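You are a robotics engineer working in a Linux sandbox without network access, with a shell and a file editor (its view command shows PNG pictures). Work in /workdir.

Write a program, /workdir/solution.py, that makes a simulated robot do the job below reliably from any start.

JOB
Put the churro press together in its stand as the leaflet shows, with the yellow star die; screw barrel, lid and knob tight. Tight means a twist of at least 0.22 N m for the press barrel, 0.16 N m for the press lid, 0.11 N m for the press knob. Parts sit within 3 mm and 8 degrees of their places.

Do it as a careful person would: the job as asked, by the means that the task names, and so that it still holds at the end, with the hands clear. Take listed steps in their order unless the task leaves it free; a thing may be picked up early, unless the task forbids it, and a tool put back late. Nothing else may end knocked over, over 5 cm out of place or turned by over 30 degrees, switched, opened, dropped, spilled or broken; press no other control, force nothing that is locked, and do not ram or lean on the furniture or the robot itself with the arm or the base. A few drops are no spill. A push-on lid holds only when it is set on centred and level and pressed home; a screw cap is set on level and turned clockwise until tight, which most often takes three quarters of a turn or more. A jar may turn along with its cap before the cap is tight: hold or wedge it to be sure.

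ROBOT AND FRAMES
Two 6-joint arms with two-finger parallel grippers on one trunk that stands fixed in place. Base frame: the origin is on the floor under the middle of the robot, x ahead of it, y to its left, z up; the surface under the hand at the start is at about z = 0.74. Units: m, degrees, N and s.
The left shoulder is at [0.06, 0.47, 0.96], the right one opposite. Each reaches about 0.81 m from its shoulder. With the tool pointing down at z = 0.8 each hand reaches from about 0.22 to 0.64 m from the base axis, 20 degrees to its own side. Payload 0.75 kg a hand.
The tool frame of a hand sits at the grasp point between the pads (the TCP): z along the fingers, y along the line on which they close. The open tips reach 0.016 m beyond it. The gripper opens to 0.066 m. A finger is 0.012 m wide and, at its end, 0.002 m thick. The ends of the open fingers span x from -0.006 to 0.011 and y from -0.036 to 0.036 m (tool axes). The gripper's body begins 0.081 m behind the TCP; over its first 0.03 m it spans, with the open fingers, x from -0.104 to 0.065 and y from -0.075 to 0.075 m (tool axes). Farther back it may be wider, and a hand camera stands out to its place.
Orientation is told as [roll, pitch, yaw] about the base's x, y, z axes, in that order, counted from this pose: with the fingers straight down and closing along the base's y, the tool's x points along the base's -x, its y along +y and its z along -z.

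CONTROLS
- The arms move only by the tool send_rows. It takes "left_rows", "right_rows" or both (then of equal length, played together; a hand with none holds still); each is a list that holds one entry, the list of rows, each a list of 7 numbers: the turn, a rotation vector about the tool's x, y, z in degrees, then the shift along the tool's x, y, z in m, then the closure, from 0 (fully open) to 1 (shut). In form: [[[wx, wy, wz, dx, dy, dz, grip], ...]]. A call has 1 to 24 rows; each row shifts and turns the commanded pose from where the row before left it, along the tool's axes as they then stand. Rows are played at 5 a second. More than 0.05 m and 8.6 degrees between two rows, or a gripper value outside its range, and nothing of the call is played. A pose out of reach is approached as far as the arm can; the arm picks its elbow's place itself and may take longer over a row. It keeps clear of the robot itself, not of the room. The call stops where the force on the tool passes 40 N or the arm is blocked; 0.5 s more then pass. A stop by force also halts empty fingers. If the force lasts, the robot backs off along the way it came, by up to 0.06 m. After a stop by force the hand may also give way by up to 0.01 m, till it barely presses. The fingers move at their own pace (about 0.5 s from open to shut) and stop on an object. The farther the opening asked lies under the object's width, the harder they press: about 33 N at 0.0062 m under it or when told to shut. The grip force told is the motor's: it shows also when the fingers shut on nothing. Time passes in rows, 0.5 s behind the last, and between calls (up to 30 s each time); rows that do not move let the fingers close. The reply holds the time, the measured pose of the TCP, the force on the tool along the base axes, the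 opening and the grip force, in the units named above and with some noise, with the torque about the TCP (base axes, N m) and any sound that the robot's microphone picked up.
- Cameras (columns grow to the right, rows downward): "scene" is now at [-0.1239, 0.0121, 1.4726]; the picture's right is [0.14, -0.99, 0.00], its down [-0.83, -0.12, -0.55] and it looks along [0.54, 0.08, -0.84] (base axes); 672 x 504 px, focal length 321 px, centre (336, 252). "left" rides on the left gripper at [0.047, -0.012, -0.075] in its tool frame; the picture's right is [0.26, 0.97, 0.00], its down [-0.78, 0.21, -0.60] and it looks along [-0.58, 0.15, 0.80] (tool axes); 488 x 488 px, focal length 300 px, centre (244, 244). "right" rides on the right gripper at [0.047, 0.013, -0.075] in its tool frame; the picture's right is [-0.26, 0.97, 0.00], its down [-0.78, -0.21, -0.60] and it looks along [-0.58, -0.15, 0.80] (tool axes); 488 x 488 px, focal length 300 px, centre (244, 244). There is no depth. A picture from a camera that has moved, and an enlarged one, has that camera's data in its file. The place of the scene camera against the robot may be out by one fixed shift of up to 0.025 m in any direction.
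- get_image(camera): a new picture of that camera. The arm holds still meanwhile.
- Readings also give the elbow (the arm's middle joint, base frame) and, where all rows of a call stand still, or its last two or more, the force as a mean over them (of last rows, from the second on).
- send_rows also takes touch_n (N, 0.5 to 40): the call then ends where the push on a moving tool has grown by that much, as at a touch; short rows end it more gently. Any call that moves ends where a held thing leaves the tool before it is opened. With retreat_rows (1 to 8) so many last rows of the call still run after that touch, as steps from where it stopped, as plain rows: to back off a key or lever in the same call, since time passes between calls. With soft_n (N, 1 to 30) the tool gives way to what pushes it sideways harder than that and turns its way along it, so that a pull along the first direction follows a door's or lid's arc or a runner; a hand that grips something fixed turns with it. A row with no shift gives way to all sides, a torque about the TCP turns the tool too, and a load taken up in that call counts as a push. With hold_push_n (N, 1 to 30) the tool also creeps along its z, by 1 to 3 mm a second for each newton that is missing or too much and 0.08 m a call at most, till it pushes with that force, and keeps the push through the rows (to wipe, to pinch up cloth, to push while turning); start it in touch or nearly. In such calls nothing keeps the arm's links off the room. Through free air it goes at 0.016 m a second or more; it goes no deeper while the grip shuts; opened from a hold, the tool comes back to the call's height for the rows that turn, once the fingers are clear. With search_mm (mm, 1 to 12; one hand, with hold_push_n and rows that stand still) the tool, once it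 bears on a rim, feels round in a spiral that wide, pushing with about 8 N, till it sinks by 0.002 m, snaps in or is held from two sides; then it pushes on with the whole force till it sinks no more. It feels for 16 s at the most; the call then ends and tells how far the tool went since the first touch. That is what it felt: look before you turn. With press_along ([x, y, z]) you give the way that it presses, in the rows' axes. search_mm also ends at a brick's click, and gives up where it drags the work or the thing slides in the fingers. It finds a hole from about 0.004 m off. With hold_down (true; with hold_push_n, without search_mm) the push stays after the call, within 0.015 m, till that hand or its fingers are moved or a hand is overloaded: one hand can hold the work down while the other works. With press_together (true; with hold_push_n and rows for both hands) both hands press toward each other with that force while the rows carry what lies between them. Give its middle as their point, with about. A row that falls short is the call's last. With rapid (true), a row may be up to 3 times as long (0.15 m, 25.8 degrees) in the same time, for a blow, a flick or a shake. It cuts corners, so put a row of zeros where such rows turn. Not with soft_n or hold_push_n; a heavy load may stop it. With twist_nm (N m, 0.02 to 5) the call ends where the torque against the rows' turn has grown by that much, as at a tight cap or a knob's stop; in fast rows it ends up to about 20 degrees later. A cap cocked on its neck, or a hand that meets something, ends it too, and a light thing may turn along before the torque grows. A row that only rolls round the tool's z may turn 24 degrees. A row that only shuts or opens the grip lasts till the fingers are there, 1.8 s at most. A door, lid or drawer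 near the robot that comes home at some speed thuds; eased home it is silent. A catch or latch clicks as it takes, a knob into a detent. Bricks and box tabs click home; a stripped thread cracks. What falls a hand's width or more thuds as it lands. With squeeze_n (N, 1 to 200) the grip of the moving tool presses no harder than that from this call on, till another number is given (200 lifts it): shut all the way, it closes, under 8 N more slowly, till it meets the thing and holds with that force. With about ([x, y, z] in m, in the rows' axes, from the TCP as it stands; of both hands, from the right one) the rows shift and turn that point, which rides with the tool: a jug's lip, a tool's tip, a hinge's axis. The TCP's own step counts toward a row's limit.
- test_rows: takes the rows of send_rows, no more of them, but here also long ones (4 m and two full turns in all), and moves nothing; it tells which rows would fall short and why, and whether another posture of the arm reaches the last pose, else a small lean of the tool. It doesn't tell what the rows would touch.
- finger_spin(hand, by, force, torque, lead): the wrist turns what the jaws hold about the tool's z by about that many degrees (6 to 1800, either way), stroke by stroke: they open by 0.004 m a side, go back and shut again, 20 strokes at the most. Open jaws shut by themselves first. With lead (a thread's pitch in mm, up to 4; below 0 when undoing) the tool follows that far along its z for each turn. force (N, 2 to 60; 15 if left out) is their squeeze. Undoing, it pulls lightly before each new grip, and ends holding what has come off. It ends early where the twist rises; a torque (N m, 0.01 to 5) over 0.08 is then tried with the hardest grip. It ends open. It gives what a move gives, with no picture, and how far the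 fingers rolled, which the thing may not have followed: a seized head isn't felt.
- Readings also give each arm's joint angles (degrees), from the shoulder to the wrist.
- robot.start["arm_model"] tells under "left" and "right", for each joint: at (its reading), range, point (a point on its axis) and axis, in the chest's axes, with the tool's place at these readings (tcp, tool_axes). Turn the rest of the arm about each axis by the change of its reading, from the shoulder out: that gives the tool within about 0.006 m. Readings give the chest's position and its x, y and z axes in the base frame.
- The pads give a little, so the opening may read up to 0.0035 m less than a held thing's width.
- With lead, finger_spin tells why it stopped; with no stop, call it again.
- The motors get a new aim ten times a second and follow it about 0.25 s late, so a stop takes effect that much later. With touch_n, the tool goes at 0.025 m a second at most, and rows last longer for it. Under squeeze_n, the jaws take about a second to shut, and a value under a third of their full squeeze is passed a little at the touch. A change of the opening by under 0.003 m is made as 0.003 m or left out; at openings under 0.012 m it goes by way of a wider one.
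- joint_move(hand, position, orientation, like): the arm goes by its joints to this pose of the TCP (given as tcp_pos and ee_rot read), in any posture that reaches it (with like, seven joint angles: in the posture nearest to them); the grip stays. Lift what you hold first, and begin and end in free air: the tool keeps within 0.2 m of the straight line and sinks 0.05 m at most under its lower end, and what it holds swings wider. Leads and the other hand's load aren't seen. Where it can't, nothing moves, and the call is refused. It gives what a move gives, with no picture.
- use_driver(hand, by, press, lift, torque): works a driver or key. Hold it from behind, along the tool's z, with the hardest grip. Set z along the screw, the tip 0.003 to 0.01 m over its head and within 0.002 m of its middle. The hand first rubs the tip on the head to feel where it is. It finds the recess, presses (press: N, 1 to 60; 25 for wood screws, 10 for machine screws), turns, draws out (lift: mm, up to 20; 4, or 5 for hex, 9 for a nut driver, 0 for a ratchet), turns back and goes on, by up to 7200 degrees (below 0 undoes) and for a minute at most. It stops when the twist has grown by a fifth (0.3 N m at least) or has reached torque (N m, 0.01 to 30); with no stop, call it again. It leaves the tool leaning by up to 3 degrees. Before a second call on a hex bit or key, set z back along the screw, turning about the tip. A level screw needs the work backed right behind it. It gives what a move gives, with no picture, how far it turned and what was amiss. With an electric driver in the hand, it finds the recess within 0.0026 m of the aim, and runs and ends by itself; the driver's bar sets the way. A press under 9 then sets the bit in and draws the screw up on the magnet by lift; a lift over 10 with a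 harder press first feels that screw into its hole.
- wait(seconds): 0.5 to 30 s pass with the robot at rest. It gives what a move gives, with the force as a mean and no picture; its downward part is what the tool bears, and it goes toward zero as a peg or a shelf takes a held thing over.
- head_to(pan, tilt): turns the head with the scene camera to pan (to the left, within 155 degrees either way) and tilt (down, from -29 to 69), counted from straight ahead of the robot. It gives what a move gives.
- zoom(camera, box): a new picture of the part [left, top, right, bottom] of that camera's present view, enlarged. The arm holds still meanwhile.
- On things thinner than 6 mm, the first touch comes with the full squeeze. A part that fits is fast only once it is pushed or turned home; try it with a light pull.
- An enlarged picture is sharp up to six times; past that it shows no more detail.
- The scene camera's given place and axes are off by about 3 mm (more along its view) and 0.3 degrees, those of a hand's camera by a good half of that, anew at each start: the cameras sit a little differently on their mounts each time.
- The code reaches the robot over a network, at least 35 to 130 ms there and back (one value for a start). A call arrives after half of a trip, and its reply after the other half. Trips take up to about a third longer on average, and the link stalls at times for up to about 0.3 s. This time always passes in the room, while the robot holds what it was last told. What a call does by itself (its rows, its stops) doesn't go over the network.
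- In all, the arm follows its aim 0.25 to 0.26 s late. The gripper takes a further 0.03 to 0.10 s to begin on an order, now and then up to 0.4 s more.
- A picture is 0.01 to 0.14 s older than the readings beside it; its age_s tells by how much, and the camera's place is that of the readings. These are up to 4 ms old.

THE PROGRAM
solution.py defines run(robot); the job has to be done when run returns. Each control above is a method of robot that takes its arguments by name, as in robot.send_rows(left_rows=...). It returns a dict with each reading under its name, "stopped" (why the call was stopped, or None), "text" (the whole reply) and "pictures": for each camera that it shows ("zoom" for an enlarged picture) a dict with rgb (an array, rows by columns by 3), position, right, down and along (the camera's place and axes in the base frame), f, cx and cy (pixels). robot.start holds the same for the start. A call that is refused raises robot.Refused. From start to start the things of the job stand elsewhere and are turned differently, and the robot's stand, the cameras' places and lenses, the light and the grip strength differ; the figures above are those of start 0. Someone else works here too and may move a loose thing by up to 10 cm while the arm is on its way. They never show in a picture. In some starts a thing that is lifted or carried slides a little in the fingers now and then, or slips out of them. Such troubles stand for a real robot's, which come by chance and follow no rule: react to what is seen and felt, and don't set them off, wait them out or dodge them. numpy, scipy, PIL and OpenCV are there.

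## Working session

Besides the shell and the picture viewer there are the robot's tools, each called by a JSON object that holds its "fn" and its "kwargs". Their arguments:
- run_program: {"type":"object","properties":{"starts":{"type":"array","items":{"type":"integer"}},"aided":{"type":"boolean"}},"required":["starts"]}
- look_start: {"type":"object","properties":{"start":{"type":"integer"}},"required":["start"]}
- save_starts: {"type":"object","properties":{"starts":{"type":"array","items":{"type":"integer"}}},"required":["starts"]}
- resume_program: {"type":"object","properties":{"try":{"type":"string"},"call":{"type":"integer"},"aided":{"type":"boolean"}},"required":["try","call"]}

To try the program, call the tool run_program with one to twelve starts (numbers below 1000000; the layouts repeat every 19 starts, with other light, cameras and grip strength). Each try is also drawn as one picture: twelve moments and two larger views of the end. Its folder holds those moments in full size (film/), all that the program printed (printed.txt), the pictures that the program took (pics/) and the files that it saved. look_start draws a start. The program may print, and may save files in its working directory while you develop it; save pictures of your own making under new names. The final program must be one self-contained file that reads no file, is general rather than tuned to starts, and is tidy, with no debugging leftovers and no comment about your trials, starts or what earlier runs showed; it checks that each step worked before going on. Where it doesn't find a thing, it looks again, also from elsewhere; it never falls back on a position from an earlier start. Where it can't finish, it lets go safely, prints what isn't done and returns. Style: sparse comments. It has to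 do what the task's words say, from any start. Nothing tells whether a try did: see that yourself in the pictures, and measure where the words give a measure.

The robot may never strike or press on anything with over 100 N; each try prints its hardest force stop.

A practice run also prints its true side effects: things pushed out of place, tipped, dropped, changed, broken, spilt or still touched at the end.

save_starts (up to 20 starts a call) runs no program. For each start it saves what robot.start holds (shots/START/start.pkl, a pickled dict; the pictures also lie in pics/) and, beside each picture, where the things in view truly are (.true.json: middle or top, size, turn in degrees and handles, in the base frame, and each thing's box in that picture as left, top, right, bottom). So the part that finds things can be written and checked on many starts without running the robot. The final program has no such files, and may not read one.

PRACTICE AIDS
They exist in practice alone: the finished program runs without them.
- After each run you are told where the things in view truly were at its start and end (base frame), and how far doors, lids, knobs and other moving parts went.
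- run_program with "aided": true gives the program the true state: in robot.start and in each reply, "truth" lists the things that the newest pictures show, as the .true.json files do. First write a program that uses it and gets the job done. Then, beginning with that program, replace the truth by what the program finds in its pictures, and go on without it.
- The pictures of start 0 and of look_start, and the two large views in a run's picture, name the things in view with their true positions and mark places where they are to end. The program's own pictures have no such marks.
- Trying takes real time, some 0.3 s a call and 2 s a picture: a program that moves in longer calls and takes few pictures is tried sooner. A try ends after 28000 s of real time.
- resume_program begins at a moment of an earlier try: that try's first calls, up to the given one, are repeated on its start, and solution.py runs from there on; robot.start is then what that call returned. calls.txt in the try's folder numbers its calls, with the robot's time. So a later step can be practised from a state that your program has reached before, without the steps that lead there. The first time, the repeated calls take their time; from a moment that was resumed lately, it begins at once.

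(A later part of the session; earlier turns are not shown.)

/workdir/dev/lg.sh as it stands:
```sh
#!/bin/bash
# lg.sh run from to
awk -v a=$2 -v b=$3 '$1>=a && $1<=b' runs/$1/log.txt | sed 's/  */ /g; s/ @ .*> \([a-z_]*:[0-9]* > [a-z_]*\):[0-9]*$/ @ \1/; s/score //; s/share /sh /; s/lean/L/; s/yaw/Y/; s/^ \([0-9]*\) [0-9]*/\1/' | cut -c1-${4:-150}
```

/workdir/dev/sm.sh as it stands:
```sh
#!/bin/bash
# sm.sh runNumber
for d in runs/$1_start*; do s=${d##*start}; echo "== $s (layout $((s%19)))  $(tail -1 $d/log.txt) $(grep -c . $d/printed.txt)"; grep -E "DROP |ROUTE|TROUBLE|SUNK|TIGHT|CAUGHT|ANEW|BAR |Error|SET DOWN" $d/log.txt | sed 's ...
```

{"fn": "run_program", "kwargs": {"starts": [106,101,103,116,113,114,117,124,126,128,130,129], "aided": true}}

```text
start 106: the program ran to its end; ended at 1832 s after 1414 calls; force stops 0; side effects: none; picture: runs/031_start106/film.png
truly, at the start (base frame, m): press stand middle [0.577, 0.028, 0.765], turned 80.0 degrees; nozzle ring middle [0.533, 0.22, 0.758], turned -90.0 degrees; star die middle [0.375, 0.299, 0.75], turned 126.0 degrees; sealing ring middle [0.533, 0.33, 0.756], turned -90.0 degrees; press piston middle [0.581, -0.374, 0.838], turned 49.0 degrees; handle bar middle [0.438, -0.16, 0.754], turned -90.0 degrees; press barrel middle [0.56, -0.107, 0.811], turned -117.0 degrees; press lid middle [0.51, -0.233, 0.757], turned 108.0 degrees; press knob middle [0.362, -0.275, 0.753], turned -176.0 degrees; flat die middle [0.443, 0.2, 0.758], turned -90.0 degrees; nozzle tray middle [0.488, 0.28, 0.749], turned -90.0 degrees; round die middle [0.443, 0.36, 0.758], turned -90.0 degrees; barrel tray middle [0.488, -0.2, 0.749], turned -90.0 degrees; churro press leaflet middle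 [0.784, 0.001, 0.873], turned -91.0 degrees
truly, at the end (base frame, m): press stand middle [0.329, 0.069, 0.765], turned 93.0 degrees; nozzle ring middle [0.329, 0.069, 0.792], turned -149.0 degrees; handle bar middle [0.33, 0.068, 0.97], turned 93.0 degrees; press barrel middle [0.329, 0.069, 0.861], turned 10.0 degrees; press lid middle [0.329, 0.069, 0.929], turned 110.0 degrees; press knob middle [0.33, 0.068, 0.991], turned 31.0 degrees; round die middle [0.443, 0.36, 0.758], turned -90.0 degrees; nozzle tray middle [0.488, 0.28, 0.749], turned -90.0 degrees
Trying again: the stand is not where it was.
Trying again: the left arm was stopped.
Trying again: the die has slipped.
Trying again: the seal does not sit right.
Trying again: the fingers missed the seal.
The press is assembled.

start 101: the program ran to its end; ended at 1660 s after 1261 calls; force stops 0; side effects: none; picture: runs/031_start101/film.png
truly, at the start (base frame, m): press stand middle [0.519, 0.055, 0.765], turned 96.0 degrees; nozzle ring middle [0.475, 0.249, 0.758], turned 8.0 degrees; star die middle [0.325, 0.312, 0.75], turned 151.0 degrees; sealing ring middle [0.483, 0.33, 0.756], turned -90.0 degrees; press piston middle [0.506, -0.371, 0.838], turned -98.0 degrees; handle bar middle [0.388, -0.152, 0.754], turned -93.0 degrees; press barrel middle [0.491, -0.113, 0.811], turned -93.0 degrees; press lid middle [0.467, -0.215, 0.757], turned -21.0 degrees; press knob middle [0.427, -0.382, 0.753], turned -90.0 degrees; barrel tray middle [0.436, -0.195, 0.749], turned -93.0 degrees; flat die middle [0.393, 0.2, 0.758], turned -90.0 degrees; nozzle tray middle [0.438, 0.28, 0.749], turned -90.0 degrees; round die middle [0.393, 0.36, 0.758], turned -90.0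 degrees
truly, at the end (base frame, m): press stand middle [0.28, 0.074, 0.765], turned 99.0 degrees; nozzle ring middle [0.28, 0.074, 0.792], turned -84.0 degrees; star die middle [0.281, 0.075, 0.783], turned -171.0 degrees; handle bar middle [0.281, 0.074, 0.97], turned 99.0 degrees; press barrel middle [0.28, 0.074, 0.861], turned 56.0 degrees; press lid middle [0.28, 0.074, 0.929], turned 158.0 degrees; press knob middle [0.281, 0.074, 0.991], turned 83.0 degrees; round die middle [0.395, 0.363, 0.758], turned -90.0 degrees; nozzle tray middle [0.439, 0.283, 0.749], turned -91.0 degrees; flat die middle [0.393, 0.203, 0.758], turned -91.0 degrees
Trying again: the ring is not where it was.
Trying again: the knob is not where it was.
The press is assembled.

start 103: the program ran to its end; ended at 1152 s after 887 calls; force stops 0; side effects: churro bar is still touched; picture: runs/031_start103/film.png
truly, at the start (base frame, m): press stand middle [0.535, 0.04, 0.765], turned 75.0 degrees; nozzle ring middle [0.487, 0.246, 0.758], turned -166.0 degrees; star die middle [0.366, 0.279, 0.756], turned 28.0 degrees; sealing ring middle [0.483, 0.33, 0.756], turned -90.0 degrees; press piston middle [0.41, -0.347, 0.838], turned 90.0 degrees; handle bar middle [0.388, -0.16, 0.754], turned -90.0 degrees; press barrel middle [0.454, -0.103, 0.811], turned 20.0 degrees; press lid middle [0.514, -0.366, 0.751], turned -124.0 degrees; press knob middle [0.304, -0.247, 0.753], turned 160.0 degrees; barrel tray middle [0.438, -0.2, 0.749], turned -90.0 degrees; flat die middle [0.393, 0.2, 0.758], turned -90.0 degrees; nozzle tray middle [0.438, 0.28, 0.749], turned -90.0 degrees; round die middle [0.393, 0.36, 0.758], turned -90.0 degrees
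truly, at the end (base frame, m): press stand middle [0.28, 0.085, 0.765], turned 77.0 degrees; nozzle ring middle [0.28, 0.085, 0.792], turned 134.0 degrees; star die middle [0.28, 0.085, 0.783], turned -45.0 degrees; press piston middle [0.28, 0.084, 0.89], turned -132.0 degrees; handle bar middle [0.054, -0.104, 0.151], turned 44.0 degrees; press barrel middle [0.28, 0.085, 0.861], turned 172.0 degrees; press lid middle [0.28, 0.085, 0.929], turned -1.0 degrees; press knob middle [0.304, -0.247, 0.753], turned 160.0 degrees; round die middle [0.393, 0.361, 0.758], turned -90.0 degrees; nozzle tray middle [0.438, 0.281, 0.749], turned -90.0 degrees; flat die middle [0.392, 0.201, 0.758], turned -90.0 degrees
Trying again: the bar is not in the press.
Trying again: no arm can bring the bar.
Trying again: no arm can bring the bar.
Trying again: no arm can bring the bar.
Trying again: no arm can bring the bar.
Trying again: no arm can bring the bar.
Trying again: no arm can bring the bar.
Stopped: no arm can bring the bar. Not done: fit the bar, fit the knob, square the bar.

start 116: the program ran to its end; ended at 1372 s after 1055 calls; force stops 0; side effects: none; picture: runs/031_start116/film.png
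truly, at the start (base frame, m): press stand middle [0.484, -0.013, 0.765], turned -95.0 degrees; nozzle ring middle [0.475, 0.132, 0.758], turned 82.0 degrees; star die middle [0.311, 0.27, 0.749], turned 45.0 degrees; sealing ring middle [0.483, 0.28, 0.756], turned -90.0 degrees; press piston middle [0.529, -0.418, 0.838], turned 57.0 degrees; handle bar middle [0.388, -0.21, 0.754], turned -90.0 degrees; press barrel middle [0.445, -0.16, 0.811], turned -32.0 degrees; press lid middle [0.421, -0.437, 0.751], turned 103.0 degrees; press knob middle [0.327, -0.32, 0.753], turned 85.0 degrees; flat die middle [0.393, 0.15, 0.758], turned -90.0 degrees; barrel tray middle [0.438, -0.25, 0.749], turned -90.0 degrees; nozzle tray middle [0.438, 0.23, 0.749], turned -90.0 degrees; round die middle [0.393, 0.31, 0.758], turned -90.0 degrees; churro press leaflet middle [0.735, -0.02, 0.873], turned -96.0 degrees
truly, at the end (base frame, m): press stand middle [0.288, -0.038, 0.765], turned -95.0 degrees; nozzle ring middle [0.288, -0.038, 0.792], turned 143.0 degrees; star die middle [0.289, -0.038, 0.783], turned 5.0 degrees; sealing ring middle [0.289, -0.038, 0.794], turned -80.0 degrees; handle bar middle [0.29, -0.039, 0.97], turned -95.0 degrees; press barrel middle [0.288, -0.038, 0.861], turned 118.0 degrees; press lid middle [0.288, -0.038, 0.929], turned -49.0 degrees; press knob middle [0.289, -0.039, 0.991], turned 30.0 degrees; round die middle [0.393, 0.31, 0.758], turned -90.0 degrees; barrel tray middle [0.438, -0.25, 0.749], turned -90.0 degrees
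The press is assembled.

start 113: the program ran to its end; ended at 1529 s after 1206 calls; force stops 0; side effects: none; picture: runs/031_start113/film.png
truly, at the start (base frame, m): press stand middle [0.367, 0.139, 0.765], turned -20.0 degrees; nozzle ring middle [0.419, 0.36, 0.758], turned -162.0 degrees; star die middle [0.343, 0.38, 0.758], turned -90.0 degrees; sealing ring middle [0.433, 0.43, 0.756], turned -90.0 degrees; press piston middle [0.507, -0.199, 0.838], turned -159.0 degrees; handle bar middle [0.338, -0.06, 0.754], turned -90.0 degrees; press barrel middle [0.431, 0.002, 0.811], turned -146.0 degrees; press lid middle [0.466, -0.284, 0.751], turned 160.0 degrees; press knob middle [0.305, -0.174, 0.759], turned -26.0 degrees; barrel tray middle [0.388, -0.1, 0.749], turned -90.0 degrees; flat die middle [0.343, 0.3, 0.758], turned -90.0 degrees; nozzle tray middle [0.388, 0.38, 0.749], turned -90.0 degrees; round die middle [0.343, 0.46, 0.758], turned -90.0 degrees; churro press leaflet middle [0.687, 0.09, 0.873], turned -100.0 degrees
truly, at the end (base frame, m): press stand middle [0.351, 0.153, 0.765], turned -21.0 degrees; nozzle ring middle [0.351, 0.153, 0.792], turned 158.0 degrees; star die middle [0.352, 0.153, 0.783], turned -131.0 degrees; sealing ring middle [0.351, 0.154, 0.794], turned -162.0 degrees; handle bar middle [0.352, 0.153, 0.97], turned 160.0 degrees; press barrel middle [0.351, 0.153, 0.861], turned -45.0 degrees; press lid middle [0.351, 0.153, 0.929], turned 1.0 degrees; press knob middle [0.352, 0.153, 0.991], turned -51.0 degrees; round die middle [0.342, 0.461, 0.758], turned -90.0 degrees; nozzle tray middle [0.386, 0.381, 0.749], turned -90.0 degrees; flat die middle [0.341, 0.301, 0.758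], turned -90.0 degrees
The press is assembled.

start 114: the program ran to its end; ended at 1651 s after 1259 calls; force stops 2, the hardest at 40 N; side effects: none; picture: runs/031_start114/film.png
truly, at the start (base frame, m): press stand middle [0.506, 0.087, 0.765], turned 68.0 degrees; nozzle ring middle [0.483, 0.27, 0.758], turned -90.0 degrees; star die middle [0.496, 0.436, 0.759], turned 73.0 degrees; sealing ring middle [0.483, 0.38, 0.756], turned -90.0 degrees; press piston middle [0.445, -0.316, 0.838], turned -177.0 degrees; handle bar middle [0.388, -0.11, 0.754], turned -90.0 degrees; press barrel middle [0.488, -0.065, 0.811], turned -90.0 degrees; press lid middle [0.483, -0.15, 0.757], turned -90.0 degrees; press knob middle [0.551, -0.167, 0.753], turned -34.0 degrees; flat die middle [0.393, 0.25, 0.758], turned -90.0 degrees; barrel tray middle [0.438, -0.15, 0.749], turned -90.0 degrees; nozzle tray middle [0.438, 0.33, 0.749], turned -90.0 degrees
truly, at the end (base frame, m): press stand middle [0.296, 0.117, 0.765], turned 69.0 degrees; nozzle ring middle [0.296, 0.117, 0.792], turned -174.0 degrees; star die middle [0.296, 0.117, 0.783], turned 130.0 degrees; handle bar middle [0.296, 0.118, 0.97], turned 69.0 degrees; press barrel middle [0.296, 0.117, 0.861], turned 72.0 degrees; press lid middle [0.296, 0.117, 0.929], turned 114.0 degrees; press knob middle [0.296, 0.118, 0.991], turned -112.0 degrees; round die middle [0.393, 0.41, 0.758], turned -90.0 degrees; nozzle tray middle [0.438, 0.33, 0.749], turned -90.0 degrees; flat die middle [0.393, 0.25, 0.758], turned -90.0 degrees
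Trying again: the left arm was stopped.
Trying again: the left arm was stopped.
The press is assembled.

start 117: the program ran to its end; ended at 1387 s after 1053 calls; force stops 0; side effects: none; picture: runs/031_start117/film.png
truly, at the start (base frame, m): press stand middle [0.329, -0.011, 0.765], turned -3.0 degrees; nozzle ring middle [0.452, 0.164, 0.758], turned 47.0 degrees; star die middle [0.343, 0.23, 0.758], turned -90.0 degrees; sealing ring middle [0.433, 0.28, 0.756], turned -90.0 degrees; press piston middle [0.424, -0.428, 0.838], turned -12.0 degrees; handle bar middle [0.338, -0.21, 0.754], turned -90.0 degrees; press barrel middle [0.444, -0.146, 0.811], turned -69.0 degrees; press lid middle [0.292, -0.417, 0.751], turned 98.0 degrees; press knob middle [0.479, -0.425, 0.753], turned -166.0 degrees; flat die middle [0.343, 0.15, 0.758], turned -90.0 degrees; nozzle tray middle [0.388, 0.23, 0.749], turned -90.0 degrees; round die middle [0.343, 0.31, 0.758], turned -90.0 degrees; barrel tray middle [0.388, -0.25, 0.749], turned -90.0 degrees; churro press leaflet middle [0.687, -0.044, 0.873], turned -93.0 degrees
truly, at the end (base frame, m): press stand middle [0.283, -0.051, 0.765], turned -3.0 degrees; nozzle ring middle [0.283, -0.052, 0.792], turned 55.0 degrees; star die middle [0.283, -0.053, 0.783], turned -53.0 degrees; sealing ring middle [0.284, -0.052, 0.794], turned -58.0 degrees; handle bar middle [0.283, -0.052, 0.97], turned -3.0 degrees; press barrel middle [0.283, -0.052, 0.861], turned 66.0 degrees; press lid middle [0.283, -0.052, 0.929], turned -87.0 degrees; press knob middle [0.284, -0.052, 0.991], turned -129.0 degrees; round die middle [0.346, 0.313, 0.758], turned -90.0 degrees; barrel tray middle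 [0.388, -0.255, 0.749], turned -89.0 degrees; nozzle tray middle [0.391, 0.233, 0.749], turned -90.0 degrees
The press is assembled.

start 124: the program ran to its end; ended at 1560 s after 1135 calls; force stops 0; side effects: none; picture: runs/031_start124/film.png
truly, at the start (base frame, m): press stand middle [0.341, 0.147, 0.765], turned -69.0 degrees; nozzle ring middle [0.383, 0.32, 0.758], turned -90.0 degrees; star die middle [0.293, 0.38, 0.758], turned -90.0 degrees; sealing ring middle [0.383, 0.43, 0.756], turned -90.0 degrees; press piston middle [0.208, -0.12, 0.838], turned -11.0 degrees; handle bar middle [0.226, 0.018, 0.748], turned -89.0 degrees; press barrel middle [0.317, -0.01, 0.768], turned 172.0 degrees; press lid middle [0.383, -0.1, 0.757], turned -90.0 degrees; press knob middle [0.42, -0.216, 0.759], turned 155.0 degrees; barrel tray middle [0.338, -0.1, 0.749], turned -90.0 degrees; flat die middle [0.293, 0.3, 0.758], turned -90.0 degrees; nozzle tray middle [0.338, 0.38, 0.749], turned -90.0 degrees; churro press leaflet middle [0.638, 0.14, 0.873], turned -90.0 degrees; round die middle [0.293, 0.46, 0.758], turned -90.0 degrees
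truly, at the end (base frame, m): press stand middle [0.294, 0.141, 0.765], turned -74.0 degrees; nozzle ring middle [0.294, 0.141, 0.792], turned -136.0 degrees; star die middle [0.294, 0.14, 0.783], turned -120.0 degrees; sealing ring middle [0.293, 0.14, 0.794], turned -133.0 degrees; handle bar middle [0.294, 0.141, 0.97], turned 106.0 degrees; press barrel middle [0.294, 0.141, 0.861], turned 95.0 degrees; press lid middle [0.294, 0.141, 0.929], turned 93.0 degrees; press knob middle [0.293, 0.141, 0.991], turned -122.0 degrees; round die middle [0.293, 0.46, 0.758], turned -90.0 degrees; nozzle tray middle [0.338, 0.38, 0.749], turned -90.0 degrees; flat die middle [0.293, 0.3, 0.758], turned -90.0 degrees; yellow t-shirt middle [0.591, 0.618, 0.777], its own corners (two of the hem, then the upper outer ends) [[0.588, 0.622, 0.769], [0.597, 0.613, 0.746], [0.613, 0.687, 0.746], [0.602, 0.538, 0.766]], the middle of its top edge [0.653, 0.622, 0.75], 21% lying open
Trying again: the stand is not where it was.
Trying again: the fingers missed the bar.
Trying again: something is in the way of the left hand.
The press is assembled.

start 126: the program ran to its end; ended at 1394 s after 982 calls; force stops 0; side effects: churro collar on the floor; churro star on the floor; churro seal on the floor; churro barrel on the floor; churro piston on the floor; churro lid on the floor; picture: runs/031_start126/film.png
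truly, at the start (base frame, m): press stand middle [0.43, -0.002, 0.765], turned -179.0 degrees; nozzle ring middle [0.504, 0.17, 0.758], turned 177.0 degrees; star die middle [0.418, 0.237, 0.756], turned 114.0 degrees; sealing ring middle [0.533, 0.28, 0.756], turned -90.0 degrees; press piston middle [0.535, -0.262, 0.844], turned -174.0 degrees; handle bar middle [0.438, -0.21, 0.754], turned -90.0 degrees; press barrel middle [0.538, -0.165, 0.811], turned -90.0 degrees; press lid middle [0.553, -0.408, 0.751], turned 26.0 degrees; press knob middle [0.41, -0.318, 0.759], turned 151.0 degrees; flat die middle [0.443, 0.15, 0.758], turned -90.0 degrees; nozzle tray middle [0.488, 0.23, 0.749], turned -90.0 degrees; round die middle [0.443, 0.31, 0.758], turned -90.0 degrees; barrel tray middle [0.488, -0.25, 0.749], turned -90.0 degrees
truly, at the end (base frame, m): press stand middle [0.313, -0.041, 0.765], turned -177.0 degrees; nozzle ring middle [0.406, -0.063, 0.026], turned -57.0 degrees; star die middle [0.414, -0.059, 0.026], turned -58.0 degrees; sealing ring middle [0.405, -0.065, 0.026], turned 123.0 degrees; handle bar middle [0.458, -0.295, 0.754], turned -97.0 degrees; press knob middle [0.417, -0.399, 0.759], turned 144.0 degrees; round die middle [0.444, 0.311, 0.758], turned -90.0 degrees; barrel tray middle [0.503, -0.341, 0.749], turned -97.0 degrees
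Trying again: the lid is not where it was.
Trying again: the lid is not where it was.
Trying again: the right arm was stopped.
Trying again: the lid is not where it was.
Trying again: the lid is not where it was.
Trying again: the right arm was stopped.
Trying again: the lid is nowhere to be seen.
Stopped: the lid is nowhere to be seen. Not done: fit the lid, fit the bar, fit the knob, square the bar.

start 128: the program ran to its end; ended at 1077 s after 858 calls; force stops 0; side effects: none; picture: runs/031_start128/film.png
truly, at the start (base frame, m): press stand middle [0.474, -0.012, 0.765], turned 92.0 degrees; nozzle ring middle [0.426, 0.169, 0.758], turned -91.0 degrees; star die middle [0.404, 0.343, 0.755], turned -2.0 degrees; sealing ring middle [0.428, 0.279, 0.756], turned -91.0 degrees; press piston middle [0.269, -0.294, 0.838], turned 43.0 degrees; handle bar middle [0.338, -0.21, 0.754], turned -90.0 degrees; press barrel middle [0.443, -0.181, 0.811], turned 83.0 degrees; press lid middle [0.454, -0.273, 0.757], turned -171.0 degrees; press knob middle [0.359, -0.416, 0.753], turned 118.0 degrees; barrel tray middle [0.388, -0.25, 0.749], turned -90.0 degrees; flat die middle [0.336, 0.15, 0.758], turned -91.0 degrees; nozzle tray middle [0.382, 0.23, 0.749], turned -91.0 degrees; round die middle [0.338, 0.31, 0.758], turned -91.0 degrees
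truly, at the end (base frame, m): press stand middle [0.279, -0.055, 0.765], turned 90.0 degrees; nozzle ring middle [0.279, -0.055, 0.792], turned -92.0 degrees; star die middle [0.28, -0.055, 0.783], turned -114.0 degrees; press piston middle [0.279, -0.056, 0.89], turned 60.0 degrees; handle bar middle [0.243, -0.175, 0.758], turned -170.0 degrees; press barrel middle [0.279, -0.055, 0.861], turned -137.0 degrees; press lid middle [0.279, -0.055, 0.929], turned 17.0 degrees; press knob middle [0.359, -0.416, 0.753], turned 118.0 degrees; round die middle [0.34, 0.313, 0.758], turned -91.0 degrees; barrel tray middle [0.388, -0.254, 0.749], turned -89.0 degrees; nozzle tray middle [0.384, 0.233, 0.749], turned -91.0 degrees
Trying again: the piston is not in the press.
Trying again: the bar is not in the press.
Trying again: no arm can bring the bar.
Trying again: no arm can bring the bar.
Trying again: no arm can bring the bar.
Trying again: no arm can bring the bar.
Trying again: no arm can bring the bar.
Trying again: no arm can bring the bar.
Stopped: no arm can bring the bar. Not done: fit the bar, fit the knob, square the bar.

start 130: the program ran to its end; ended at 1666 s after 1240 calls; force stops 0; side effects: none; picture: runs/031_start130/film.png
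truly, at the start (base frame, m): press stand middle [0.46, 0.046, 0.765], turned -88.0 degrees; nozzle ring middle [0.476, 0.254, 0.758], turned -1.0 degrees; star die middle [0.322, 0.311, 0.75], turned -53.0 degrees; sealing ring middle [0.482, 0.326, 0.756], turned -90.0 degrees; press piston middle [0.517, -0.383, 0.838], turned -6.0 degrees; handle bar middle [0.402, -0.166, 0.754], turned 50.0 degrees; press barrel middle [0.491, -0.17, 0.768], turned 95.0 degrees; press lid middle [0.412, -0.386, 0.751], turned -123.0 degrees; press knob middle [0.494, -0.248, 0.759], turned -110.0 degrees; barrel tray middle [0.438, -0.2, 0.749], turned -90.0 degrees; flat die middle [0.393, 0.196, 0.758], turned -90.0 degrees; nozzle tray middle [0.437, 0.276, 0.749], turned -90.0 degrees; round die middle [0.392, 0.356, 0.758], turned -90.0 degrees; churro press leaflet middle [0.68, 0.04, 0.873], turned -91.0 degrees
truly, at the end (base frame, m): press stand middle [0.283, 0.078, 0.765], turned -88.0 degrees; nozzle ring middle [0.283, 0.078, 0.792], turned 31.0 degrees; handle bar middle [0.282, 0.079, 0.97], turned -88.0 degrees; press barrel middle [0.283, 0.078, 0.861], turned 15.0 degrees; press lid middle [0.283, 0.078, 0.929], turned -46.0 degrees; press knob middle [0.282, 0.079, 0.991], turned -167.0 degrees; round die middle [0.395, 0.363, 0.758], turned -90.0 degrees; nozzle tray middle [0.439, 0.283, 0.749], turned -91.0 degrees; flat die middle [0.394, 0.203, 0.758], turned -90.0 degrees
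Trying again: the right arm was stopped.
Trying again: the knob is not where it was.
The press is assembled.

start 129: the program ran to its end; ended at 663 s after 440 calls; force stops 0; side effects: none; picture: runs/031_start129/film.png
truly, at the start (base frame, m): press stand middle [0.504, 0.001, 0.765], turned -81.0 degrees; nozzle ring middle [0.494, 0.212, 0.758], turned 95.0 degrees; star die middle [0.385, 0.23, 0.758], turned -90.0 degrees; sealing ring middle [0.475, 0.279, 0.756], turned -90.0 degrees; press piston middle [0.51, -0.424, 0.838], turned 179.0 degrees; handle bar middle [0.388, -0.21, 0.754], turned -90.0 degrees; press barrel middle [0.469, -0.174, 0.768], turned -148.0 degrees; press lid middle [0.371, -0.432, 0.751], turned -16.0 degrees; press knob middle [0.278, -0.313, 0.753], turned 152.0 degrees; flat die middle [0.384, 0.15, 0.758], turned -90.0 degrees; nozzle tray middle [0.43, 0.229, 0.749], turned -90.0 degrees; round die middle [0.385, 0.31, 0.758], turned -90.0 degrees; barrel tray middle [0.438, -0.25, 0.749], turned -90.0 degrees; churro press leaflet middle [0.733, -0.07, 0.873], turned -98.0 degrees
truly, at the end (base frame, m): press stand middle [0.28, -0.057, 0.765], turned -79.0 degrees; nozzle ring middle [0.28, -0.057, 0.792], turned 42.0 degrees; star die middle [0.281, -0.057, 0.783], turned -91.0 degrees; sealing ring middle [0.475, 0.279, 0.756], turned -90.0 degrees; press piston middle [0.51, -0.424, 0.838], turned 179.0 degrees; handle bar middle [0.388, -0.21, 0.754], turned -90.0 degrees; press barrel middle [0.469, -0.174, 0.768], turned -148.0 degrees; press lid middle [0.371, -0.432, 0.751], turned -16.0 degrees; press knob middle [0.278, -0.313, 0.753], turned 152.0 degrees; round die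 middle [0.385, 0.31, 0.758], turned -90.0 degrees; barrel tray middle [0.438, -0.25, 0.749], turned -90.0 degrees; nozzle tray middle [0.43, 0.229, 0.749], turned -90.0 degrees
Trying again: the stand is not where it was.
Trying again: the die is not in the press.
Trying again: the fingers missed the die.
Trying again: the fingers missed the die.
Trying again: the fingers missed the die.
Trying again: the fingers missed the die.
Trying again: the fingers missed the die.
Trying again: the fingers missed the die.
Stopped: the fingers missed the die. Not done: fit the die, fit the seal, fit the barrel, fit the piston, fit the lid, fit the bar, fit the knob, square the bar.
```

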